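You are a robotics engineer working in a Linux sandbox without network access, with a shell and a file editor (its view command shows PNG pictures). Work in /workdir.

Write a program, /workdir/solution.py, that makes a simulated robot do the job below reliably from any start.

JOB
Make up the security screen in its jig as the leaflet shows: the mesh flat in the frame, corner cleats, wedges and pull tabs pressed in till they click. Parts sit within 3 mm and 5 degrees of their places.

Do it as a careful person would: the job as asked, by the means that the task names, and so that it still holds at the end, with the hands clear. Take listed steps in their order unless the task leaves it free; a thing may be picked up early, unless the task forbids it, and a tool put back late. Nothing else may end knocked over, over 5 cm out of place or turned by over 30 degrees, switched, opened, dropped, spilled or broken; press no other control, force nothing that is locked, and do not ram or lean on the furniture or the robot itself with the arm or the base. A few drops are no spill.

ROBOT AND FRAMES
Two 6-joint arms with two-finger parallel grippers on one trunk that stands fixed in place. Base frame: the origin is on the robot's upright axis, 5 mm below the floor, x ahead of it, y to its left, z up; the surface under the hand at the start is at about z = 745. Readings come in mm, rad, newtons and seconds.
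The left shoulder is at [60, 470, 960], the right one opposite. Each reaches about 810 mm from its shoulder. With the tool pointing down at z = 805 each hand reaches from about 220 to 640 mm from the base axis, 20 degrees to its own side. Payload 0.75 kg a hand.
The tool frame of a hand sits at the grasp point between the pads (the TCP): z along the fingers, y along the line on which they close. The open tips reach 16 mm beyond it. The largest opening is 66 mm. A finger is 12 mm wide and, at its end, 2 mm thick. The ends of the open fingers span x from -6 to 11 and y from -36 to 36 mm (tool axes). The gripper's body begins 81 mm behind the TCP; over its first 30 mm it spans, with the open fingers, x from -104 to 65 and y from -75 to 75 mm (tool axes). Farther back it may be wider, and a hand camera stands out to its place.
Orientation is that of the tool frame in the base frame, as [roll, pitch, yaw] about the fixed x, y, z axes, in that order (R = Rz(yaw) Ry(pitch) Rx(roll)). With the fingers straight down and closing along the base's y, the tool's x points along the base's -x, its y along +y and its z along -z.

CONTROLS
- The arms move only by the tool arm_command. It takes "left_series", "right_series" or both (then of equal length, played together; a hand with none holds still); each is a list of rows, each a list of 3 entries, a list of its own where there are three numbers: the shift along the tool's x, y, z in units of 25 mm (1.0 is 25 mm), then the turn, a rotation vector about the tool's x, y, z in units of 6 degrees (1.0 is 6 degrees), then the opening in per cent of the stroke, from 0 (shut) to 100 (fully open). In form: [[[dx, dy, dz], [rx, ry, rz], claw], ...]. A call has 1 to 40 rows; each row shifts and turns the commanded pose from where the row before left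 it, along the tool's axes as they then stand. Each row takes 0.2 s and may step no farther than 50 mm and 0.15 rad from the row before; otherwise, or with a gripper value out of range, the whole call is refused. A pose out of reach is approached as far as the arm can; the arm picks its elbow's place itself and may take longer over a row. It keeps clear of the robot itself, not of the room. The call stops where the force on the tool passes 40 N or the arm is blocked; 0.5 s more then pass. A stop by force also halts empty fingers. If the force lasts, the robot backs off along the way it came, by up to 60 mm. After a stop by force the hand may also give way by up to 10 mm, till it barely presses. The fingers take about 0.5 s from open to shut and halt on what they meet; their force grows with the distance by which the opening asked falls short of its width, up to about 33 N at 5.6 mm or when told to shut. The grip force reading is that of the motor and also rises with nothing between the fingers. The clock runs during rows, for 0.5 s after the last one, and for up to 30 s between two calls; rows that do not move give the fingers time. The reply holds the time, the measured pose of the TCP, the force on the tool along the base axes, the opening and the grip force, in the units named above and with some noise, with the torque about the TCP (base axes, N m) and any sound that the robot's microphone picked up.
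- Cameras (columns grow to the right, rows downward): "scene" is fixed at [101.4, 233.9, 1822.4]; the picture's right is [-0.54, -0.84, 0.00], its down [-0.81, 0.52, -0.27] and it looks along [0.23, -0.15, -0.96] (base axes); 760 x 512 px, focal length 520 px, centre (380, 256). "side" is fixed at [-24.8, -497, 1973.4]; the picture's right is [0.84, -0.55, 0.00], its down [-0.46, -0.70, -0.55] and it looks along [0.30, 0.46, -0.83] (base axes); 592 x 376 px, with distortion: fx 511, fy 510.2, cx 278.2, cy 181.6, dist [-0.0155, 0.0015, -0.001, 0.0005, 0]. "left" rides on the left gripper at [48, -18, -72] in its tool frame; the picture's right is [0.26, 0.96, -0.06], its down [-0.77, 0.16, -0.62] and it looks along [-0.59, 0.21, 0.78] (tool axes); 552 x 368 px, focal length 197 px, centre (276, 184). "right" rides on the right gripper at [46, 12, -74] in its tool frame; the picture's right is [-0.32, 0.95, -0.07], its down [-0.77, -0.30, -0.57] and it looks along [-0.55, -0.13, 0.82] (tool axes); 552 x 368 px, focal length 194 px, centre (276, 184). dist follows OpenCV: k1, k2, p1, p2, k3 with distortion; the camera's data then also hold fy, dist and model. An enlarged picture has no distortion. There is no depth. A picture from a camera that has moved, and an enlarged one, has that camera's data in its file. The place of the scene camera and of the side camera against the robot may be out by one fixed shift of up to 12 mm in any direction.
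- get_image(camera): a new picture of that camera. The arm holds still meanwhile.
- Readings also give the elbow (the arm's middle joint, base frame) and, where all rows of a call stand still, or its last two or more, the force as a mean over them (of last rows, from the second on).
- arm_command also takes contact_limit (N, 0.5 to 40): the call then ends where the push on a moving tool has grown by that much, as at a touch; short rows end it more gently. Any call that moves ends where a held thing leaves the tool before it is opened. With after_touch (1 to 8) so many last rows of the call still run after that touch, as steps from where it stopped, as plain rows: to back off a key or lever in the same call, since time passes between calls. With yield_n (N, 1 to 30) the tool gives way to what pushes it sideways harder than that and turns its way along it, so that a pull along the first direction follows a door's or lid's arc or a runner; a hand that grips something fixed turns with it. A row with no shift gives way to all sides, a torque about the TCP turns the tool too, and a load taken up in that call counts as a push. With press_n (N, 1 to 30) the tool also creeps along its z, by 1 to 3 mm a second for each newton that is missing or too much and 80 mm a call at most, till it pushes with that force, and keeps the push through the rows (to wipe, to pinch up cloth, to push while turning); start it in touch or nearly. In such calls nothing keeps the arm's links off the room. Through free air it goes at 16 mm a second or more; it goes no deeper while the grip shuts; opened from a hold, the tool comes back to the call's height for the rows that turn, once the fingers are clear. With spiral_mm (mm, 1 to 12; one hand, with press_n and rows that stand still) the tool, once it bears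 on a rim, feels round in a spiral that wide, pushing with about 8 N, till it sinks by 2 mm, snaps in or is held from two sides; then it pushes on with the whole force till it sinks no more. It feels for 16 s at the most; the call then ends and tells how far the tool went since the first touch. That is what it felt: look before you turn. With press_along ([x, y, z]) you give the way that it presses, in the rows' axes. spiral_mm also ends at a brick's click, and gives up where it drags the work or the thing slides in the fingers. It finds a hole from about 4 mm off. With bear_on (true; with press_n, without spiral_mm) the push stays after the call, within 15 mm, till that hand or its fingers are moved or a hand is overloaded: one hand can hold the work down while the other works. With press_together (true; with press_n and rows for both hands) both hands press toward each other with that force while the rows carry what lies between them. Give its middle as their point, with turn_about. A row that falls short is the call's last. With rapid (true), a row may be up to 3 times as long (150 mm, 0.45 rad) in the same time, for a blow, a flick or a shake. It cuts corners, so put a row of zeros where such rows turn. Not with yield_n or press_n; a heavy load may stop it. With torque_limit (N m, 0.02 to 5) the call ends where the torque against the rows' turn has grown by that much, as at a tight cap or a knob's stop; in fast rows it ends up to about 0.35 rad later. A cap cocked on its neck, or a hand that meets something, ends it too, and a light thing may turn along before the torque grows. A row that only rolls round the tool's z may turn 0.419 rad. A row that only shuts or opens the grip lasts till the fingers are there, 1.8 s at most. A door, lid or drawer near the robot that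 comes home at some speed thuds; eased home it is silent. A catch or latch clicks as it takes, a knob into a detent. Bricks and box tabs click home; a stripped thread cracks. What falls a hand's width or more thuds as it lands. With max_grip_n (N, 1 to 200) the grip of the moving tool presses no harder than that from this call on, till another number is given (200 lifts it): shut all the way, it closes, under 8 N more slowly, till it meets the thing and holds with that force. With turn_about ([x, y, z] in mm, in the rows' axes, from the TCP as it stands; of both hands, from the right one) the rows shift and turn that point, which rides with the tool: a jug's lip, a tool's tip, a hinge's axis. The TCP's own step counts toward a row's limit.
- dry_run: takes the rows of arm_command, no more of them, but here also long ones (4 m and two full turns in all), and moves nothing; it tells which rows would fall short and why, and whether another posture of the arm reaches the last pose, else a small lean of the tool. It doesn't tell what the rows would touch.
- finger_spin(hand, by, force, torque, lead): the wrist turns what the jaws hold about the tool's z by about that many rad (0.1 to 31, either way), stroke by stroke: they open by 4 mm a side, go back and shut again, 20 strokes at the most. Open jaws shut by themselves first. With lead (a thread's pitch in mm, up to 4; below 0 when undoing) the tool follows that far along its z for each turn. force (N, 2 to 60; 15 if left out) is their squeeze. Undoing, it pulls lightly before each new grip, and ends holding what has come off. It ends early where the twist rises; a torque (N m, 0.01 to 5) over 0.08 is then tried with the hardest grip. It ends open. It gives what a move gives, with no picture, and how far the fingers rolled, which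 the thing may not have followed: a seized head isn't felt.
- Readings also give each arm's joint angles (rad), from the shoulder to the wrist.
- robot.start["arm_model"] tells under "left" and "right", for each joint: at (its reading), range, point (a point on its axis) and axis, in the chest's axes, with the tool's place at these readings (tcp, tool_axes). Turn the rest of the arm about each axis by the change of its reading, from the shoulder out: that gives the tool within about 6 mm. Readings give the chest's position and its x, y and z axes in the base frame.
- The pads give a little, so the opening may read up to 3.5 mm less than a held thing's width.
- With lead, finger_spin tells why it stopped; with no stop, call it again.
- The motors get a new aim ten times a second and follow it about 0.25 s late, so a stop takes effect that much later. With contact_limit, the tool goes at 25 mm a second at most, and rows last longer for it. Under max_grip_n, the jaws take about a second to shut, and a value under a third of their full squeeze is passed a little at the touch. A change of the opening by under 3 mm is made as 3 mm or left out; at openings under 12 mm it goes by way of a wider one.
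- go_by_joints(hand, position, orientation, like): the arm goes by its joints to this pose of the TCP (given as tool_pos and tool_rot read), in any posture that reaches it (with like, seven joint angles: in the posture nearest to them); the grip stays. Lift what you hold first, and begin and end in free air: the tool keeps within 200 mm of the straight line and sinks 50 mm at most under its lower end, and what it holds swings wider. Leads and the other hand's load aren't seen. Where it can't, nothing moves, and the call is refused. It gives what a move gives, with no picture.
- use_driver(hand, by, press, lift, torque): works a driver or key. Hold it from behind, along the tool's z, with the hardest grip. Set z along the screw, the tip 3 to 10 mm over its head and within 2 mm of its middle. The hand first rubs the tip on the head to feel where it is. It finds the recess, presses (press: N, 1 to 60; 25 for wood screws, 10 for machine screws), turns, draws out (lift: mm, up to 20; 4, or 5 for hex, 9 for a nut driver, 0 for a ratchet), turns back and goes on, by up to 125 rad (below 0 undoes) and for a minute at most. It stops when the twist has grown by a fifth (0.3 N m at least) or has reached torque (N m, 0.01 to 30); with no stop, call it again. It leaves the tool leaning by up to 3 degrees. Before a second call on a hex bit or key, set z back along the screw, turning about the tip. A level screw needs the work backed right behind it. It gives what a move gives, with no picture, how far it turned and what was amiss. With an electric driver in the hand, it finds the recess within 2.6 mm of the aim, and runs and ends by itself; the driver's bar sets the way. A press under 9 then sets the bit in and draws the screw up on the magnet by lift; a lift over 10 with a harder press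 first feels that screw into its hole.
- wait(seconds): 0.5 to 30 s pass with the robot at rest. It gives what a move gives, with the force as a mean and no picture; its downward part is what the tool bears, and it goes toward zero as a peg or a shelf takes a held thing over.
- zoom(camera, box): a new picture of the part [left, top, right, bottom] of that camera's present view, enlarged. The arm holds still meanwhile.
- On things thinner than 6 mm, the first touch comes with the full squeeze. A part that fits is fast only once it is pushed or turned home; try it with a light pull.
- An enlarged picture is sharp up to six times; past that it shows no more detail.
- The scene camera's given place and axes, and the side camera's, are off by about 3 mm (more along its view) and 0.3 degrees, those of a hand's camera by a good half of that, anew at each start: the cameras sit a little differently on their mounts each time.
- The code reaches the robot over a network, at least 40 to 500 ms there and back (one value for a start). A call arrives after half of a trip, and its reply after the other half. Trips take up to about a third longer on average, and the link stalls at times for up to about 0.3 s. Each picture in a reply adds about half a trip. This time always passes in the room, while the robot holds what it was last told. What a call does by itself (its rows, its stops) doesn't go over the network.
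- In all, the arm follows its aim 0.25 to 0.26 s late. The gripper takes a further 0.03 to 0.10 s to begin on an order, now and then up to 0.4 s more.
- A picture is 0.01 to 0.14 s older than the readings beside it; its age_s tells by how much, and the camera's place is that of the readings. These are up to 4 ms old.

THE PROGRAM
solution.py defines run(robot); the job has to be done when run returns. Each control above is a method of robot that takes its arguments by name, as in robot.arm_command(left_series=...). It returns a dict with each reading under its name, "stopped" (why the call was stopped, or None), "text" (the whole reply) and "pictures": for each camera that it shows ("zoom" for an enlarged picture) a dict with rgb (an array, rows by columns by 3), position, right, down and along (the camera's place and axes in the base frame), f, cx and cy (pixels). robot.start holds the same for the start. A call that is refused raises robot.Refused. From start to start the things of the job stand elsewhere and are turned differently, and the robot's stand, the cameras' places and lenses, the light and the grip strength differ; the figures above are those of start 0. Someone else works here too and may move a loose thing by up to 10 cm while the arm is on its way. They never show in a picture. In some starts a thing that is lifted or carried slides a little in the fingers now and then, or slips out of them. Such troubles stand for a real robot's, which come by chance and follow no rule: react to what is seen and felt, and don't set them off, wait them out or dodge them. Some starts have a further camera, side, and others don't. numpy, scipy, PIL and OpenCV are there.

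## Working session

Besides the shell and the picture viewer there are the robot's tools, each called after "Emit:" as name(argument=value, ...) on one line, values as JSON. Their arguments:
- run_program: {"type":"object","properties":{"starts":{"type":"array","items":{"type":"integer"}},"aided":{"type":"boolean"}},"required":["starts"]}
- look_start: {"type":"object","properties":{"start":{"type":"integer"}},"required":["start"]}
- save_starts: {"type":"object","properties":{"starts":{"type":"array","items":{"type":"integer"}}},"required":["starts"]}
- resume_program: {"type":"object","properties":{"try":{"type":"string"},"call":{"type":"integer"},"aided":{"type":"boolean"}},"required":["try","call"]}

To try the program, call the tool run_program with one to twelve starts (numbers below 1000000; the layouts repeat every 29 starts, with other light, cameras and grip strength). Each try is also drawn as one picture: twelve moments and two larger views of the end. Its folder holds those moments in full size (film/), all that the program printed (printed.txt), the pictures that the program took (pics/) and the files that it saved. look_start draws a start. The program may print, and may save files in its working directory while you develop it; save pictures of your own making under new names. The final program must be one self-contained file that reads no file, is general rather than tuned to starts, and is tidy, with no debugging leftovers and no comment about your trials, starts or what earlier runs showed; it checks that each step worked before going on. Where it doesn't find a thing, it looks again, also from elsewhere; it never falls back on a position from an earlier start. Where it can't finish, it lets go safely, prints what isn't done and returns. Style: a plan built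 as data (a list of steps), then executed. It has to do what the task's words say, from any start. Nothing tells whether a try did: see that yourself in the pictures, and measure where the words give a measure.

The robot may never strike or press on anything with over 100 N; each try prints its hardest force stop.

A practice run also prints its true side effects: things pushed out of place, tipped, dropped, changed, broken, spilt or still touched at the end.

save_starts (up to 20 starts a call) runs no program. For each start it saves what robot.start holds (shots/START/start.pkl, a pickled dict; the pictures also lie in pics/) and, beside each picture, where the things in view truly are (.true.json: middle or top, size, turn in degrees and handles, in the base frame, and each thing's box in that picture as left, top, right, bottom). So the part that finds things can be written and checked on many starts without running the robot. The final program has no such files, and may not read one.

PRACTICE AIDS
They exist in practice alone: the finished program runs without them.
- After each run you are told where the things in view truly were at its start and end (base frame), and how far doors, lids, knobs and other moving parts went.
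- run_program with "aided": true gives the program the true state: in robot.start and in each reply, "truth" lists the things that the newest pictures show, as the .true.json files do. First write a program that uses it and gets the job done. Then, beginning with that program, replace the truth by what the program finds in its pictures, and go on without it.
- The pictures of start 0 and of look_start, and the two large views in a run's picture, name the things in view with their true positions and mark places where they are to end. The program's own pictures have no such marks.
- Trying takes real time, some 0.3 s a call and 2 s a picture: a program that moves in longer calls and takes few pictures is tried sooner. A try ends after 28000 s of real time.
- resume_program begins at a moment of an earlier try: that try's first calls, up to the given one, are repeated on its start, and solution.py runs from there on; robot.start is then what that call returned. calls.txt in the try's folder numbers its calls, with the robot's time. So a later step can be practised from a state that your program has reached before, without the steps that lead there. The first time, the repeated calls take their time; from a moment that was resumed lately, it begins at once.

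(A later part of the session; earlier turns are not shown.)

```bash
cd /workdir && cat tools/low.py tools/show.py tools/pics.py dev/dbg.py dev/rec.py dev/x6.py dev/drop.py | head -330; ls runs | tail -20
```

```text
import pickle,sys,glob,re
for r in sorted(glob.glob('/workdir/runs/%s_start*'%sys.argv[1]),key=lambda s:int(s.split('start')[-1])):
    out=''; n=0
    for l in pickle.load(open(r+'/log.pkl','rb')):
        if l[0]=='call': n=l[1]
        if l[0]!='note': continue
        t=l[1].split()
        if t[0]=='STEP': out+=' %s@%d:'%(t[1],n)
        elif t[0]=='lower':
            v=[float(x) for x in re.findall(r'-?[\d.]+',l[1])]; out+='v' if v[2]<4.5 else '(%.0f,%.0f,%.0f)'%tuple(v[:3])
        elif t[0]=='press' and (t[2]=='True' or float(t[1])>7): out+='*' if t[2]=='True' else 'o'
        elif t[0]=='!' and t[1] in('seat','relay','haul','spread','inspect','watch_sheet'): out+='!'+('S' if 'slipped' in l[1] else 'M' if 'missed' in l[1] else 'L' if 'where it was' in l[1] and 'sent' not in l[1] else 'K' if 'stopped' in l[1] or 'sent' in l[1] else '')
        else: out+={'pick':'p','relay':'_','haul':'~','touch':'t'}.get(t[0],'')
    print(r.split('start')[-1]+':',out[:int(sys.argv[2]) if len(sys.argv)>2 else 420].replace('-0,','0,').replace('t~','~'),n)
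import pickle,sys,numpy as np,glob
np.set_printoptions(linewidth=200,suppress=True,precision=1)
L=pickle.load(open(glob.glob('/workdir/runs/%s*/log.pkl'%sys.argv[1])[0] if '_' not in sys.argv[1] else '/workdir/runs/%s/log.pkl'%sys.argv[1],'rb')); a,b=(int(x) for x in (sys.argv[2:4] or (0,99999))); n=0; mode=sys.argv[4] if len(sys.argv)>4 else 'nm'
for l in L:
    if l[0]=='call': n=l[1]
    if not a<=n<=b: continue
    if l[0]=='note' and 'n' in mode or l[0]=='move' and 'v' in mode: print(n,l[1])
    if l[0]=='state' and 's' in mode: print(n,'state')
    if l[0]=='match' and 'm' in mode: print(n,'  ',l[1],'%.2f/%d'%l[2:4],np.r_[l[4][:3],np.degrees(l[4][3:])])
    if l[0]=='call':
        r=l[4]
        if isinstance(r,str): print(n,'REFUSED',l[2],r); continue
        extra=[t for t in r['text'].split('\n') if not t.startswith(('left_','right_','chest','time','stops so far','left joints allow','right joints allow'))] if l[2] in('arm_command','go_by_joints') else []
        if extra or r.get('stopped'): print(n,l[2],r.get('stopped'),extra)
        if 'c' in mode and l[2]=='arm_command':
            h='left' if 'left_series' in l[3] else 'right'; print(n,'.'.join(l[5][-4:-1]),h[0],len(l[3][h+'_series']),r['time'],r[h+'_tool_pos'],'F',r[h+'_force'],'w',r[h+'_grip_width'])
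exec(open('/workdir/dev/env.py').read())
L=loadlog(sys.argv[1]); N=[n for a in sys.argv[2].split(',') for n in picnums(L,int(a.split('-')[0]),int(a.split('-')[-1]))]
cols=int(sys.argv[3]) if len(sys.argv)>3 else 3
sheet([label(bright(logpic(L,n)),str(n)) for n in N],cols,min(552,1500//cols))
import pickle,os
np.set_printoptions(linewidth=200,suppress=True,precision=1)
def note(*a): LOG.append(('note',' '.join(str(x) for x in a)))
def tw(a,b,about=None):
    t=twist_between(a,b,about); return np.r_[t[:3],t[3:]/DEG]
_arr=Arm.arrive
def arrive(s,pose,*a,**k):
    _arr(s,pose,*a,**k); LOG.append(('move','arrive %s lag %s'%(tw(pose,s.pose),((joints_of(s.side,s.aim)-s.joints)*1000).round().astype(int))))
Arm.arrive=arrive
_gl=Arm.glide
def glide(s,step,*a,**k):
    p=shift(step)@s.pose; r=_gl(s,step,*a,**k); LOG.append(('move','glide %s err %s'%(step,tw(p,s.pose)))); return r
Arm.glide=glide
def save_state(f):
    b=f.bench
    A=[({k:v for k,v in vars(a).items() if k not in('robot','calibration','load')},vars(a.calibration),a in f.parked,a in f.calibrated) for a in f.arms]
    T=[{**vars(t),'kind':t.kind.name} for t in b.things]
    LOG.append(('state',pickle.dumps((A,T,(b.footprints,np.packbits(b.beyond_table),b.earlier.tones.astype('f2')),b.scale,{k:v.pose for k,v in b.fixtures.items()}))))
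def load_state(f,blob):
    A,T,fp,s,F=pickle.loads(blob)
    b=f.bench
    if isinstance(fp,tuple):
        fp,bt,tn=fp; b.beyond_table=np.unpackbits(bt).reshape(Plan.SIZE)>0; b.earlier=Plan.__new__(Plan); b.earlier.tones=tn.astype('f4')
    b.footprints=fp; b.scale=s; b.kinds=part_kinds(s)
    b.fixtures.update({k:Body({'jig':Shape(jig_solids(),s),'leaflet':Shape(leaflet_solids()),'rest':Shape(rest_solids())}[k],v) for k,v in F.items() if k in('jig','leaflet','rest')})
    b.things=[]
    for d in T:
        t=Thing(None,None,None); vars(t).update(d); t.kind=b.kinds[t.kind]; b.things.append(t)
    for a,(v,c,p,k) in zip(f.arms,A):
        vars(a).update(v); vars(a.calibration).update(c)
        if p: f.parked.add(a)
        if k: f.calibrated.add(a)
RESUME=[]; LAST=99
_co=Fitter.carry_out; _init=Fitter.__init__
def init(f,robot):
    _init(f,robot); f.skip=0
    if robot.start['time']>1:
        for run_ in RESUME:
            t=None
            for l in pickle.load(open('/workdir/runs/%s/log.pkl'%run_,'rb')):
                if l[0]=='call' and isinstance(l[4],dict): t,n=l[4].get('time'),l[1]
                if l[0]=='state' and t and abs(t-robot.start['time'])<.15 and not f.skip: load_state(f,l[1]); f.skip=sum(t.seated for t in f.bench.things); robot.n=n
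        assert f.skip,'no state'
def carry_out(f,step):
    k=[s.title for s in PLAN].index(step.title)
    if k<f.skip or k>LAST: return
    note('STEP',k,step.title); _co(f,step); save_state(f)
Fitter.carry_out=carry_out; Fitter.__init__=init
def logged(cls,name,fmt):
    old=getattr(cls,name)
    def new(s,*a,**k):
        try: r=old(s,*a,**k)
        except Trouble as e: note('  !',name,e); raise
        note('  ',name,fmt(s,r,*a)); return r
    setattr(cls,name,new)
def seat_of(f): return f.bench.jig@shift((f.bench.scale-1)*f.step.place[:3,3])@f.step.place
def off(f,t):
    g=nearest_alike(t,seat_of(f)); return tw(np.eye(4),inv(g)@t.pose,t.kind.shape.middle)
def gtxt(m): return '%s cost %.1f at %s z %s'%(m.arm.side,m.cost,apply(m.grip.pose,TIP),np.degrees(np.arcsin(m.grip.pose[:2,2])).round())
for n in ('seat','spread'): logged(Fitter,n,lambda f,r,m:'%s off %s click %s'%(gtxt(m),off(f,m.thing),m.thing.clicked))
for n in ('relay','haul'): logged(Fitter,n,lambda f,r,m:'%s to %s'%(gtxt(m),m.thing.middle))
logged(Fitter,'pick',lambda f,r,m:'w %.1f in hand %s'%(m.arm.width,tw(np.eye(4),m.grip.pose@m.arm.load_in_tool,apply(m.grip.pose,TIP))))
logged(Fitter,'touch',lambda f,r,*a:'%.1f'%r)
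logged(Fitter,'lower',lambda f,r,m,*a:'%s'%tw(np.eye(4),inv(m.goal)@m.arm.pose@m.arm.load_in_tool,m.thing.kind.shape.middle))
logged(Fitter,'inspect',lambda f,r,a,t:'%s'%off(f,t))
logged(Fitter,'watch_sheet',lambda f,r,t:'%s %s'%(off(f,t),np.array(misfit(t,seat_of(f)))))
logged(Fitter,'survey',lambda f,r,*a:' '.join('%s%.1f%s%s'%(''.join(w[0] for w in t.kind.name.split()),t.merit,t.middle.round().astype(int),'' if t.pose[2,2]>.95 else '/%d'%np.degrees(np.arccos(t.pose[2,2]))) for t in f.bench.things if not t.seated and t.kind.name==f.step.kind))
logged(Arm,'press',lambda a,r,F:'%s %s'%(F,r))
def true_of(t):
    for l in LOG[::-1]:
        if l[0]=='call' and isinstance(l[4],dict) and l[4].get('pictures'):
            T=[(np.linalg.norm(np.array(x['centre'])-t.middle),k,x) for k,x in enumerate(l[4].get('truth',[])) if t.kind.name.split()[-1] in x['name'] and 'board' not in x['name'] and 'rest' not in x['name']]
            if not T: return ''
            x=min(T)[2]; return 'TRUE d%s tilt %d vs %.0f'%((np.array(x['centre'])-t.middle).round().astype(int),x['tilt'],np.degrees(np.arccos(min(1,t.pose[2,2]))))
logged(Fitter,'watch_load',lambda f,r,a,*x:true_of(a.load))
logged(Fitter,'review',lambda f,r,a,t,s:'%s %s %s'%(r,off(f,t),true_of(t)))
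import pickle,traceback,time
CAP=1300
_run=run; _match=match; LOG=[]
SHAPES={}; LASTPIC=[0]; _vi=View.__init__; _wo=View.woven
def vinit(s,*a,**k): _vi(s,*a,**k); s.n=LASTPIC[0]; s.wov=None
def woven(s,*a): v=_wo(s,*a); v.wov=a; return v
View.__init__=vinit; View.woven=woven; _si=Shape.__init__
def sinit(s,solids,scale=1.0): _si(s,solids,scale); s.key=len(SHAPES); SHAPES[s.key]=([tuple(x) for x in solids],scale)
Shape.__init__=sinit; LOG.append(('shapes',SHAPES))
def match(sights,bodies,pivot,doubt):
    m=_match(sights,bodies,pivot,doubt); t=twist_between(np.eye(4),m.motion,pivot); B=lambda bs:[(b.shape.key,b.pose.astype('f4')) for b in bs]
    who=[f.name for f in traceback.extract_stack()[:-1] if f.name not in('new','<genexpr>')]
    LOG.append(('match','.'.join(who[-2:]),m.share,m.count,t,([(v.n,v.wov,v.pose.copy(),B(o)) for v,o in sights],B(bodies),np.array(pivot),doubt.copy()),m.score)); return m
class Rec:
    def __init__(s,r): s.r=r; s.start=r.start; s.Refused=r.Refused; s.n=0; LOG.append(('start',s.strip(r.start)))
    def strip(s,r):
        d=dict(r)
        if d.get('pictures'): d['pictures']={k:{a:(cv2.imencode('.png',np.asarray(b))[1] if a=='rgb' else b) for a,b in p.items()} for k,p in d['pictures'].items()}
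        return d
    def __getattr__(s,name):
        def call(**k):
            if s.n>CAP: raise SystemExit('call cap')
            s.n+=1; LASTPIC[0]=s.n; who=[f.name for f in traceback.extract_stack()[-10:-1]]
            try: r=getattr(s.r,name)(**k)
            except s.r.Refused as e: LOG.append(('call',s.n,name,k,str(e),who)); raise
            LOG.append(('call',s.n,name,k,s.strip(r),who)); return r
        return call
def run(robot):
    try: _run(Rec(robot))
    except Exception: print('CRASH',traceback.format_exc(limit=-2)[-420:])
    finally: pickle.dump(LOG,open('log.pkl','wb'))

_print=print
def print(*a):
    LOG.append(('note','PRINT '+' '.join(map(str,a))))
    if re.match('CRASH|FAILED|Giving|Not done|The screen',str(a[0])): _print(*a)
_co2=Fitter.carry_out
def carry_out2(f,step):
    try: _co2(f,step)
    except Trouble as e:
        if 'bar' in step.kind: raise
        print('FAILED',step.title,e); f.free_hands(); f.bench.vain_searches.clear()
        if sum(a.knocks for a in f.arms)>=MOST_KNOCKS: raise
Fitter.carry_out=carry_out2; MOST_ROUNDS=9; MOST_SEARCHES=1
RNG=np.random.default_rng(); DROPS=Counter([RNG.choice(['long wedge','short wedge']),RNG.choice(['cleat','tab'])])
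_pick=Fitter.pick; _send=Arm.send
def pick(f,move):
    t=move.thing; move.arm.fuse=None
    if DROPS[t.kind.name]>0 and not getattr(f,'dropped',None)==f.step.title and (t.pose[2,2]>.9 or t.kind.name=='tab'): move.arm.fuse=int(RNG.integers(3,32)); Arm.f=f
    _pick(f,move)
def send(a,aims,touching=False):
    if a.load and getattr(a,'fuse',None):
        if len(aims)>=a.fuse:
            n,a.fuse=a.fuse,None; _send(a,aims[:n],touching); t,a.load=a.load,None; DROPS[t.kind.name]-=1; a.f.dropped=a.f.step.title
            a.opening=a.width+12; _send(a,(aims+aims[-1:]*3)[n:n+3],touching); note('   DROP',a.tip); a.grip(0); raise Lost(t,'slipped out of the fingers')
        a.fuse-=len(aims)
    return _send(a,aims,touching)
Fitter.pick=pick; Arm.send=send
021_start0
021_start1
021_start12
021_start3
021_start4
021_start5
021_start8
021_start9
022_start0
022_start1
022_start10
022_start11
022_start12
022_start13
022_start2
022_start4
022_start5
022_start6
022_start7
022_start8
```

```bash
cd /workdir && python3 tools/low.py 022 700; ls runs/022_start0
```

```text
0:  0@0:pv 1@57:pv 2@83:pv 3@120:pv 4@158:p!Spvopvotototopvotopvototopvototopvototopvotopvo 5@566:pvototop(1,-3,5)opvo!Mpvo(-2,-2,5)otototo 6@835:pv* 7@870:pv* 8@900:~~ 9@957:pvotototo 10@1037:p!vpv* 11@1126:p!Sp(1,2,5)otototopvo(2,2,10) 1301
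1:  0@0:pv 1@57:pv 2@84:pv 3@116:pv_pvvvv(1,3,5)!vp(0,3,5)vvv(3,3,4)!!L 472
2:  0@0:p!Spv 1@96:pv 2@126:pv 3@164:pv 4@191:p!Spv* 5@246:pvot* 6@310:!Spv* 7@365:pv* 8@396:~~ 9@453:pv_pvot* 10@513:p(-2,1,5)!vpvv* 11@703:p!Sp!Kv!Spv_!Mp(2,-3,21)(-1,1,21)(0,-2,21)(1,-4,21)(-1,0,19)!vpv_p!K!M 1112
4:  0@0:pv 1@69:pv 2@100:pv 3@152:~pv_pv 4@230:pvot* 5@279:pvot* 6@323:pv* 7@351:pvot* 8@397:~~~~~~~~~~~~~~~~~~~~~~~~~~~~~~~~~~~~~~~~~~~~~~~~~~~t 1301
5:  0@0:pv_pv 1@107:pv_pv 2@163:p!Spv_pv 3@258:pv_pv 4@331:p!Spvot* 5@406:pv* 6@438:pv* 7@488:p(1,1,6)* 8@521:~~ 9@580:p!Spv* 10@650:!K!L 11@746:p!Kvp!Kvp(1,1,15)(0,0,14)(0,0,17)(5,1,17)(2,2,19)!vpvo 1107
6:  0@0:pv 1@60:pv 2@94:!Kp(-7,4,18)(-8,5,19)(-7,5,19)(-9,5,19)(-8,5,18)!vp(-3,2,18)(-5,3,19)(-5,3,20)(-2,2,20)(-3,2,20)!(0,2,5)!Mpv 3@363:pv_pv 4@433:pv* 5@463:pv_pvotot* 6@545:pv_pv* 7@593:pvotot* 8@656:~~~ 9@727:pv_pvopv* 10@821:pvovot* 11@930:p!Spv* 12@989:pv_pv_pv_pv_pv_pv_pv_pv_pv_ 13@1194:p!S!Kpv_pv* 14@1277:pv_ 1301
7:  0@0:pv_p(4,-2,6)v 1@114:~pv 2@171:pv 3@214:p!Spv_pv 4@289:pvotot* 5@354:pv_pvot* 6@420:pv* 7@452:pv* 8@481:~~ 9@540:p!S!Kpvot* 10@631:pv* 11@675:p(-1,-1,6)v* 12@718:pvovot* 13@795:p!S!M!M!Mpv_!Mpv_p(0,2,9)(-5,3,11)v* 14@966: 1033
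8:  0@0:pv 1@62:pv 2@98:pv 3@140:p!Kpv_pv 4@254:p!Spvot* 5@316:pv_pvot* 6@389:pvot* 7@435:pvot* 8@479:~ 9@527:pv_p(1,1,6)ot* 10@588:pv(2,-3,10)(2,-2,8)(2,-1,8)(1,-2,7)!(1,1,5)pv* 11@786:p!Spv(-3,-2,8)(-2,-1,10)(-4,-3,12)(-4,-2,4)oto!K!Mpv_pv_pv_pv_ 12@1105:pv_pv_pv_pv_pv_pv_pv_pv_pv_ 13@1301: 1301
10:  0@0:pv_pv 1@86:pv 2@120:pv 3@151:~!Lpv_pv 4@223:p!Spvot* 5@299:p(1,0,8)* 6@332:pvotot* 7@390:p(1,0,6)* 8@418:~~ 9@480:p!S!Lp!K!M!M!K!Mp(-1,-1,6)_!K 10@722:!Lpvovotototopv_!K 899
11:  0@0:pv 1@68:pv 2@104:pv 3@132:pv_pv 4@190:pv* 5@235:pvot* 6@283:pv* 7@323:pvotot* 8@392:!K!K!K!K 436
12:  0@0:pv 1@65:pv 2@99:pv 3@134:pv_pv 4@193:p!Spvot* 5@262:p(0,0,6)* 6@298:pv* 7@338:pvot* 8@386:~~ 9@455:p!Spvovotototo 10@606:p(-4,12,11)_p(-1,-2,6)ovotototo 11@765:p!Spv* 12@817:pv_pv_pv_pv_pv_pv_pv_pv_pv_ 13@1030:pv_pv* 14@1083:pv_pv* 1155
13:  0@0:pv 1@60:pv 2@94:pv 3@124:pv_pv 4@180:p!St* 5@213:pvot* 6@258:pvot* 7@303:pv* 8@342:!K!K!K!K 407
calls.txt
film
film.png
log.pkl
pics
printed.txt
solution.py
```

```bash
cd /workdir && cat src/d_bench.py
```

```text
# ---------------------------------------------------------------- what lies on the bench

# faces: the ways a part can lie, the usual ones first; tint: the weights of log colour that make it stand out.
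Kind = namedtuple('Kind', 'name shape outline count symmetric tint faces rare_faces')
YELLOWISH, GREENISH, LIGHT, DIM = (1.0, 0.3, -0.9), (-1.3, 1.4, -0.25), (0.3, 0.3, 0.3), (-0.35, -0.2, -0.05)
TABLE_HEIGHT = 742.0
SURE, LIKELY = 1.05, 0.75
UNDRAWN = {'board': 1.0, 'mesh': 0.62}  # These don't look like their drawings, so their likeness is taken for granted.
HALF_TURN = turn(np.pi * Z)


def rolled(*angles):
    return [turn(angle * DEG * X) for angle in angles]


def trapezium(length, width, mitre=0.0):
    x, y = length / 2, width / 2
    return np.array([(-x, -y), (x, -y), (x - mitre, y), (mitre - x, y), (-x, -y)])


def part_kinds(scale):
    """The kinds of loose things, the large ones first."""
    angle = np.array([(-24, -24), (24, -24), (24, -9), (-9, -9), (-9, 24), (-24, 24), (-24, -24)])
    flat, toppled, anyhow = (rolled(0), []), (rolled(0), rolled(180, 90)), (rolled(0, 49, 90, 180), [])
    rows = (('board', board_solids(), trapezium(140, 156), 1, True, YELLOWISH, *flat),
            ('mesh', mesh_solids(), trapezium(178, 118), 1, True, DIM, *flat),
            ('long bar', bar_solids(FRAME_LONG, False), trapezium(239, 36, 36), 2, False, GREENISH, *toppled),
            ('short bar', bar_solids(FRAME_SHORT, True), trapezium(179, 36, 36), 2, False, GREENISH, *toppled),
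            ('long wedge', wedge_solids(103.5, 92), trapezium(207, 16), 2, True, DIM, *anyhow),
            ('short wedge', wedge_solids(57, 56.4), trapezium(114, 16), 2, True, DIM, *anyhow),
            ('cleat', cleat_solids(), angle, 4, False, LIGHT, *toppled),
            ('tab', tab_solids(), trapezium(28, 28), 2, True, DIM, rolled(90, 0), []))
    return {name: Kind(name, Shape(solids, scale), outline * scale, *rest) for name, solids, outline, *rest in rows}


class Thing:
    """A loose thing, with the covariance of its pose about its middle and how well its model fitted the picture."""

    def __init__(self, kind, pose, doubt, merit=SURE):
        self.kind, self.pose, self.doubt, self.merit = kind, pose, doubt, merit
        self.clicked = self.seated = False

    @property
    def body(self):
        return Body(self.kind.shape, self.pose)

    @property
    def middle(self):
        return apply(self.pose, self.kind.shape.middle)


def corners_of(body):
    return apply(body.pose, body.shape.corners)


def lying(shape, face, x, y, yaw, floor):
    """The pose of a shape that lies on the given face, with its middle above (x, y)."""
    pose = turn(yaw * Z) @ face @ shift(-shape.middle)
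    return shift(x, y, floor - apply(pose, shape.corners)[:, 2].min()) @ pose


class Plan:
    """A picture as seen from straight above, for finding outlines."""
    STEP, CORNER, SIZE = 2.5, np.array([100.0, -800.0]), (340, 640)
    PLACES = np.moveaxis(np.indices(SIZE), 0, -1) * STEP + CORNER

    def __init__(self, view, beyond_table):
        self.view, self.height = view, TABLE_HEIGHT + 10
        pixels = view.project(np.dstack([self.PLACES, np.full(self.SIZE, self.height)]))[0]
        tones = cv2.GaussianBlur(np.log(sample(view.rgb, pixels) + 20), (0, 0), 0.9)
        reach = np.min([np.linalg.norm(self.PLACES - point[:2], axis=2) for point in SHOULDERS.values()], 0)
        self.shown = view.shows(pixels) & ~beyond_table
        self.free = self.shown & (reach < 780) & (np.abs(self.PLACES - (600, 30)) < (405, 660)).all(2)
        self.even = self.free & (cv2.morphologyEx(tones, cv2.MORPH_GRADIENT, np.ones((3, 3))).max(2) < 0.12)
        self.cast = np.median(tones[self.even], axis=0) if self.even.any() else np.zeros(3, np.float32)
        self.tones, self.ground = tones - self.cast, np.full(self.SIZE, -0.08, np.float32)
        self.changed = np.zeros(self.SIZE, bool)

    @classmethod
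    def cells(cls, points):
        return np.round((points[..., :2] - cls.CORNER) / cls.STEP).astype(np.int32)

    @classmethod
    def area(cls, points):
        """The cells within the hull of the points."""
        mask = np.zeros(cls.SIZE, np.uint8)
        return cv2.fillConvexPoly(mask, cv2.convexHull(cls.cells(points)[:, ::-1]), 1).astype(bool)

    @classmethod
    def read(cls, grid, points):
        return grid[tuple(np.moveaxis(np.clip(cls.cells(points), 0, np.subtract(cls.SIZE, 1)), -1, 0))]

    def lifted(self, place, height):
        """Where a thing that shows at this place of the plan really is, if it is that high."""
        eye = self.view.pose[:3, 3]
        return eye[:2] + (place - eye[:2]) * (eye[2] - height) / (eye[2] - self.height)

    def beyond_table(self):
        """The cells outside the hull of the even patches that have the table's colour."""
        count, labels = cv2.connectedComponents(cv2.erode(np.uint8(self.even), np.ones((7, 7))))
        grey = [k for k in range(1, count) if np.ptp(np.median(self.tones[labels == k], axis=0)) < 0.18]
        return self.free & ~self.area(self.PLACES[cv2.dilate(np.uint8(np.isin(labels, grey)), np.ones((11, 11))) > 0])

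    def compare(self, earlier):
        """Marks the cells around which things look otherwise than in an earlier plan."""
        change = self.tones - earlier.tones
        change = np.abs(change - cv2.blur(change, (61, 61))).mean(2) > 0.08
        self.changed = cv2.blur(np.float32(change), (11, 11)) > 0.1

    def cover(self, body, but=False):
        """Rules out what the body hides."""
        eye, corners = self.view.pose[:3, 3], corners_of(body)
        stretch = (eye[2] - self.height) / np.maximum(eye[2] - corners[:, 2:], 20)
        self.free &= ~self.area(eye + (corners - eye) * stretch) | but

    def note(self, thing):
        """Takes in a known thing.  Wedges lie on the board, and a dropped part may lie on the mesh or the frame."""
        if thing.kind.name == 'board':
            self.ground[self.area(corners_of(thing.body))] = -0.4
        elif thing.merit >= SURE or thing.seated:
            self.cover(thing.body, self.changed & (thing.seated or thing.kind.name == 'mesh'))

    def outlines(self, corners, tint, count, yaws, where=True, rims=False):
        """The best (score, place, yaw) at which a line through the corners shows, with the tint to its left.

        With rims, the tint may also be in the line alone.
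        """
        slope = np.array(np.gradient(np.maximum(self.tones @ np.float32(tint), self.ground)))
        slope *= self.shown / np.sqrt((slope ** 2).sum(0) + 0.02 ** 2)
        radius = np.linalg.norm(corners, axis=1).max()
        rim = int(radius / self.STEP) + 3
        slope = np.pad(slope, ((0, 0), (rim, rim), (rim, rim)))
        best, angles = np.zeros(self.SIZE, np.float32), np.zeros(self.SIZE)
        for yaw in np.arange(*yaws, 3.5 / radius):
            turned, sides = np.asarray(corners) @ turn(yaw * Z)[:2, :2].T, []
            for a, b in zip(turned, turned[1:]):
                inward = np.float32(unit(b - a)[::-1] * (-1, 1))
                field = inward[0] * slope[0] + inward[1] * slope[1]
                if rims:
                    field = np.maximum(field, -0.8 * np.roll(field, -np.round(1.6 * inward).astype(int), (0, 1)))
                points = np.linspace(a, b, 4 + int(np.linalg.norm(b - a) / 22))[1:-1] - inward
                cells = np.round(points / self.STEP).astype(int) + rim
                sides.append(sum(field[i:i + self.SIZE[0], j:j + self.SIZE[1]] for i, j in cells) / len(cells))
            score = 0.6 * sum(sides) / len(sides) + 0.4 * np.minimum.reduce(sides)
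            angles[score > best] = yaw
            best = np.maximum(best, score)
        best, found = (best + 0.2 * self.changed) * self.free * where, []
        for _ in range(count):
            cell = np.unravel_index(best.argmax(), self.SIZE)
            found.append((best[cell], self.PLACES[cell], angles[cell]))
            best[np.linalg.norm(self.PLACES - self.PLACES[cell], axis=2) < 15] = 0
        return found


class Bench:
    """The jig and the things around it, as the scene camera shows them."""

    def __init__(self, robot):
        self.robot = robot
        self.things, self.lost, self.vain_searches = [], [], Counter()
        self.fixtures = {f'trunk {k}': Body(Shape([solid]), np.eye(4)) for k, solid in enumerate(trunk_solids())}
        self.overview = self.earlier = self.scale = self.kinds = self.footprints = None
        self.beyond_table = np.zeros(Plan.SIZE, bool)

    @property
    def jig(self):
        return self.fixtures['jig'].pose

    def bodies(self, *but):
        return [*self.fixtures.values(), *(thing.body for thing in self.things if thing not in but)]

    def of_kind(self, name):
        return [thing for thing in self.things if thing.kind.name == name]

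    def loose(self, name):
        return [thing for thing in self.of_kind(name) if not thing.seated]

    def on_jig(self, point):
        return (np.abs(apply(inv(self.jig), point)) < self.fixtures['jig'].shape.high)[:2].all()

    def lose(self, thing):
        self.things.remove(thing)
        self.lost.append(thing)

    def times_lost(self, thing):
        return sum(other.kind is thing.kind and np.linalg.norm(other.middle - thing.middle) < 10 for other in self.lost)

    def prepared(self, view, kind, point):
        return view.woven(point) if kind.name == 'mesh' else view

    def look(self):
        self.overview = View(self.robot.get_image(camera='scene')['pictures']['scene'])
        return Plan(self.overview, self.beyond_table)

    def close_up(self, point, radius):
        view = self.overview
        pixel, depth = view.project(point)
        half = view.size * np.clip(view.focal * (radius + 15) / depth / view.size[1], 1 / 12, 1 / 2)
        pixel = np.clip(pixel, half, view.size - half)
        box = np.clip(np.r_[pixel - half, pixel + half], 0, np.tile(view.size, 2))
        return View(self.robot.zoom(camera='scene', box=box.tolist())['pictures']['zoom'])

    def find_jig(self):
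        """Finds the jig, whose apparent size gives the size of all parts, and the leaflet behind it."""
        plan, trials = self.look(), []
        for scale in (0.94, 0.98, 1.02, 1.06):
            trials.append((*plan.outlines(trapezium(280, 220) * scale, YELLOWISH, 1, (0, np.pi))[0], scale))
        _, place, yaw, scale = max(trials, key=lambda trial: trial[0])
        pose = shift(*place, TABLE_HEIGHT + PLATE * scale) @ turn((yaw - np.pi) * Z)
        view = self.close_up(pose[:3, 3], 185)
        eye = view.pose[:3, 3]
        for size in (5.0, 1.0):
            ray = np.r_[unit(pose[:3, 3] - eye), 0, 0, 0] * 5 * size
            doubt = doubt_of(size, (0.02, 0.02, 0.3 * size)) + np.outer(ray, ray)
            found = match([(view, [])], [Body(Shape(jig_solids(), scale), pose)], pose[:3, 3], doubt)
            pose = found.motion @ pose
            ratio = (eye[2] - TABLE_HEIGHT) / (eye[2] - pose[2, 3] + PLATE * scale)
            pose[:3, 3], scale = eye + ratio * (pose[:3, 3] - eye), scale * ratio
        if found.share < 0.35:
            raise Trouble('the jig is not to be seen')
        self.scale, self.kinds, self.beyond_table = scale, part_kinds(scale), plan.beyond_table()
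        self.fixtures['jig'] = Body(Shape(jig_solids(), scale), pose)

        behind = (plan.PLACES - pose[:2, 3]) @ pose[:2, :2]
        where = (np.abs(behind[..., 0]) < 250) & (behind[..., 1] > 110) & (behind[..., 1] < 330)
        lower_edge = [(x, 0) for x in (-215, -100, 0, 100, 215)]
        score, place, yaw = plan.outlines(lower_edge, LIGHT, 1, (-120 * DEG, -60 * DEG), where)[0]
        if score > 0.2:
            self.fixtures['leaflet'] = Body(Shape(leaflet_solids()), shift(*place, TABLE_HEIGHT) @ turn(yaw * Z))

    def floor_under(self, points, *but):
        return heights_under(points, self.bodies(*but), TABLE_HEIGHT)

    def free_places(self, thing, face):
        """Poses in which the thing could lie firmly on the table or on the work, and how awkward they are."""
        shape, jig = thing.kind.shape, self.fixtures['jig']
        worktop, work, heights = Plan.area(self.footprints), Plan.area(corners_of(jig)), np.full(Plan.SIZE, TABLE_HEIGHT)
        heights[work] = self.floor_under(Plan.PLACES[work], thing)
        for body in self.bodies(thing, *(other for other in self.things if other.seated)):
            if body is not jig:
                heights[Plan.area(corners_of(body))] = np.inf
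        points = shape.points[np.argsort(shape.rank)[:60]]
        spread = apply(lying(shape, face, 0, 0, 0, 0), points)[:, :2]
        ends = np.c_[spread > 0.4 * spread.max(0), spread < 0.4 * spread.min(0)]
        found = []
        for level in (0, PLATE, PLATE + STOP_HEIGHT, PLATE + BAR_HEIGHT):
            floor = TABLE_HEIGHT + level * self.scale
            room = cv2.distanceTransform(np.uint8(heights < floor + 1), cv2.DIST_L2, 3) * Plan.STEP * worktop
            middles = Plan.PLACES[::6, ::6][((room > 10) & (work | (level == 0)))[::6, ::6]]
            poses = np.array([lying(shape, face, 0, 0, yaw * DEG, floor) for yaw in range(0, 360, 10)])
            poses = (np.array([shift(x, y, 0) for x, y in middles]).reshape(-1, 1, 4, 4) @ poses).reshape(-1, 4, 4)
            outline = points @ poses[:, :2, :3].transpose(0, 2, 1) + poses[:, None, :2, 3]
            least, borne = Plan.read(room, outline).min(1), Plan.read(heights, outline) > floor - 1
            hidden = (level > 0) / 2 + 1.5 * (level > PLATE + STOP_HEIGHT and thing.kind.tint == DIM)
            costs = (np.linalg.norm(poses[:, :2, 3] - self.jig[:2, 3], axis=1) / 1500 + hidden
                     + 2 * np.maximum(1 - least / 40, 0) ** 2 + 0.8 * (1 - borne.mean(1)))
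            firm = (least > 8) & (borne @ ends).all(1)
            found.append((poses[firm], costs[firm]))
        return (np.concatenate(column) for column in zip(*found))

    def support(self, kind, face, place, yaw):
        """The height of what a thing at this place would lie on, and whether it would lie level."""
        shape = kind.shape
        if kind.name == 'board':
            return TABLE_HEIGHT, True
        if kind.name == 'mesh' and 'rest' not in self.fixtures:
            return TABLE_HEIGHT + REST_HEIGHT, True
        floors = self.floor_under(apply(lying(shape, face, *place, yaw, 0), shape.points[shape.rank < 0.1]))
        low, floor = np.percentile(floors, (20, 75))
        for board in self.of_kind('board'):
            parallel = abs(wrap(4 * (yaw - heading(board.pose)))) < 4 * 8 * DEG
            on_it = np.abs(apply(inv(board.pose), np.r_[place, 0])[:2]).max() < 80 * self.scale
            if 'wedge' in kind.name and parallel and on_it and face[2, 2] > 0.99:
                return TABLE_HEIGHT + BOARD_FLOOR * self.scale, True
        return floor, floor - low < 1

    def examine(self, plan, kind, place, yaw, faces):
        """Takes a closer look at an outline; gives the thing in the pose that fits best."""
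        shape, trials, sight, view = kind.shape, [], None, None
        for face in faces:
            floor, level = self.support(kind, face, place, yaw)
            lean = 1.0 if level else 4.0
            x, y = plan.lifted(place, floor + 0.7 * np.ptp(apply(face, shape.corners)[:, 2]))
            if not view:
                sight = self.close_up([x, y, floor], shape.radius) if plan.view is self.overview else plan.view
                view = self.prepared(sight, kind, [x, y, floor])
            ways = 4 if shape.radius < 45 or kind.name == 'board' else 2
            for way in range(ways // 2 if kind.symmetric and abs(face[2, 2]) > 0.99 else ways):
                pose = lying(shape, face, x, y, yaw + way * 2 * np.pi / ways, floor)
                axes = turn(heading(pose) * Z)
                roll = 4.0 if kind.name == 'tab' else 0.5 * lean ** 2
                slack = 9.0 if kind.name in UNDRAWN else 4.0
                doubt = doubt_of((slack, slack, 0.2 * lean ** 2), (roll, 0.1 * lean ** 2, 220 / shape.radius), axes)
                found = match([(view, self.bodies())], [Body(shape, pose)], apply(pose, shape.middle), doubt)
                doubt = doubt_of((1.5 * lean, 1.5 * lean, lean), (2 * roll + 2, lean, 50 / shape.radius), axes)
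                thing = Thing(kind, found.motion @ pose, doubt)
                like = UNDRAWN.get(kind.name) or likeness(sight, thing.body, self.bodies(), TABLE_HEIGHT, plan.cast)
                thing.merit = min(like + found.share, 5 * like) * ~Plan.read(self.beyond_table, thing.middle)
                trials.append((like + found.share / 2 + 0.02 * (face is kind.faces[0]), thing))
            if level and floor > TABLE_HEIGHT + 1 and trials[0][1].merit > SURE:
                break
        return max(trials, key=lambda trial: trial[0])[1]

    def find(self, plan, kind, where=True):
        """Adds the missing things of this kind that the plan shows."""
        def missing():
            return len(self.of_kind(kind.name)) < kind.count

        def add(thing):
            self.things.append(thing)
            plan.note(thing)

        if not missing():
            return
        for thing in self.things:
            plan.note(thing)
        doubtful, yaws = [], (0, np.pi * (2 - kind.symmetric))
        for score, place, yaw in plan.outlines(kind.outline, kind.tint, 12, yaws, where, kind.name not in UNDRAWN):
            if score > 0.4 and missing() and plan.read(plan.free, place):
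                thing = self.examine(plan, kind, place, yaw, kind.faces)
                if thing.merit < LIKELY and score > 0.7 and kind.rare_faces:
                    thing = self.examine(plan, kind, place, yaw, kind.faces + kind.rare_faces)
                thing.merit += min(score, 1) - 0.8
                trust = thing.merit - 0.1 * self.times_lost(thing)
                if trust >= SURE:
                    add(thing)
                elif thing.merit > LIKELY - 0.1 * self.vain_searches[kind.name]:
                    doubtful.append((trust, place, thing))
        for _, place, thing in sorted(doubtful, key=lambda row: -row[0]):
            if missing() and plan.read(plan.free, place):
                add(thing)

    def mesh_on_frame(self, margin=0.0):
        """The pose of the mesh against the frame, taken to lie half sunk into its recess; None if it isn't there."""
        shape, pose = self.kinds['mesh'].shape, self.jig @ shift((BAR_LEDGE + BAR_HEIGHT) / 2 * self.scale * Z)
        view = self.close_up(pose[:3, 3], shape.radius + margin)
        pose, share = match_weave(view, Body(shape, pose))
        frame = [thing.body for thing in self.things if thing.seated]
        if share < 0.55 or not frame:
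            return None
        sights = [(view, [Body(shape, pose), self.fixtures['jig']])]
        return inv(match(sights, frame, self.jig[:3, 3], doubt_of((1.5, 1.5, 0.01), (0.01, 0.01, 0.5))).motion) @ pose

    def survey(self, wanted, anew):
        """Looks for the wanted kind, and for other things where something has changed since the last look anew.

        Things on the jig are left as they are known, as the hands have seen them better.
        """
        def holds_good(thing):
            moved = plan.changed[Plan.area(corners_of(thing.body))].mean() > 0.1
            return self.on_jig(thing.middle) or not moved and (thing.merit >= SURE or thing.kind.name != wanted)

        plan = self.look()
        plan.compare(self.earlier or plan)
        self.things = list(filter(holds_good, self.things))
        boards = set(self.of_kind('board'))
        if 'leaflet' in self.fixtures:
            plan.cover(self.fixtures['leaflet'])
        if wanted == 'mesh' and not self.of_kind('mesh'):
            pose = self.mesh_on_frame()
            self.things += [Thing(self.kinds['mesh'], pose, doubt_of(2, 1))] * (pose is not None)
        for kind in self.kinds.values():
            self.find(plan, kind, kind.name == wanted or not self.earlier or plan.changed)
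        for board in set(self.of_kind('board')) - boards:
            self.things.remove(board)
            self.things.append(self.examine(plan, board.kind, board.middle[:2], heading(board.pose), rolled(0)))
        if anew or not self.earlier:
            self.earlier = plan
        for mesh in self.of_kind('mesh'):
            under = shift(*mesh.middle[:2], TABLE_HEIGHT) @ turn(heading(mesh.pose) * Z)
            self.fixtures.setdefault('rest', Body(Shape(rest_solids()), under))
        if self.footprints is None:
            self.footprints = np.vstack([corners_of(self.fixtures['jig']), *(corners_of(t.body) for t in self.things)])
```

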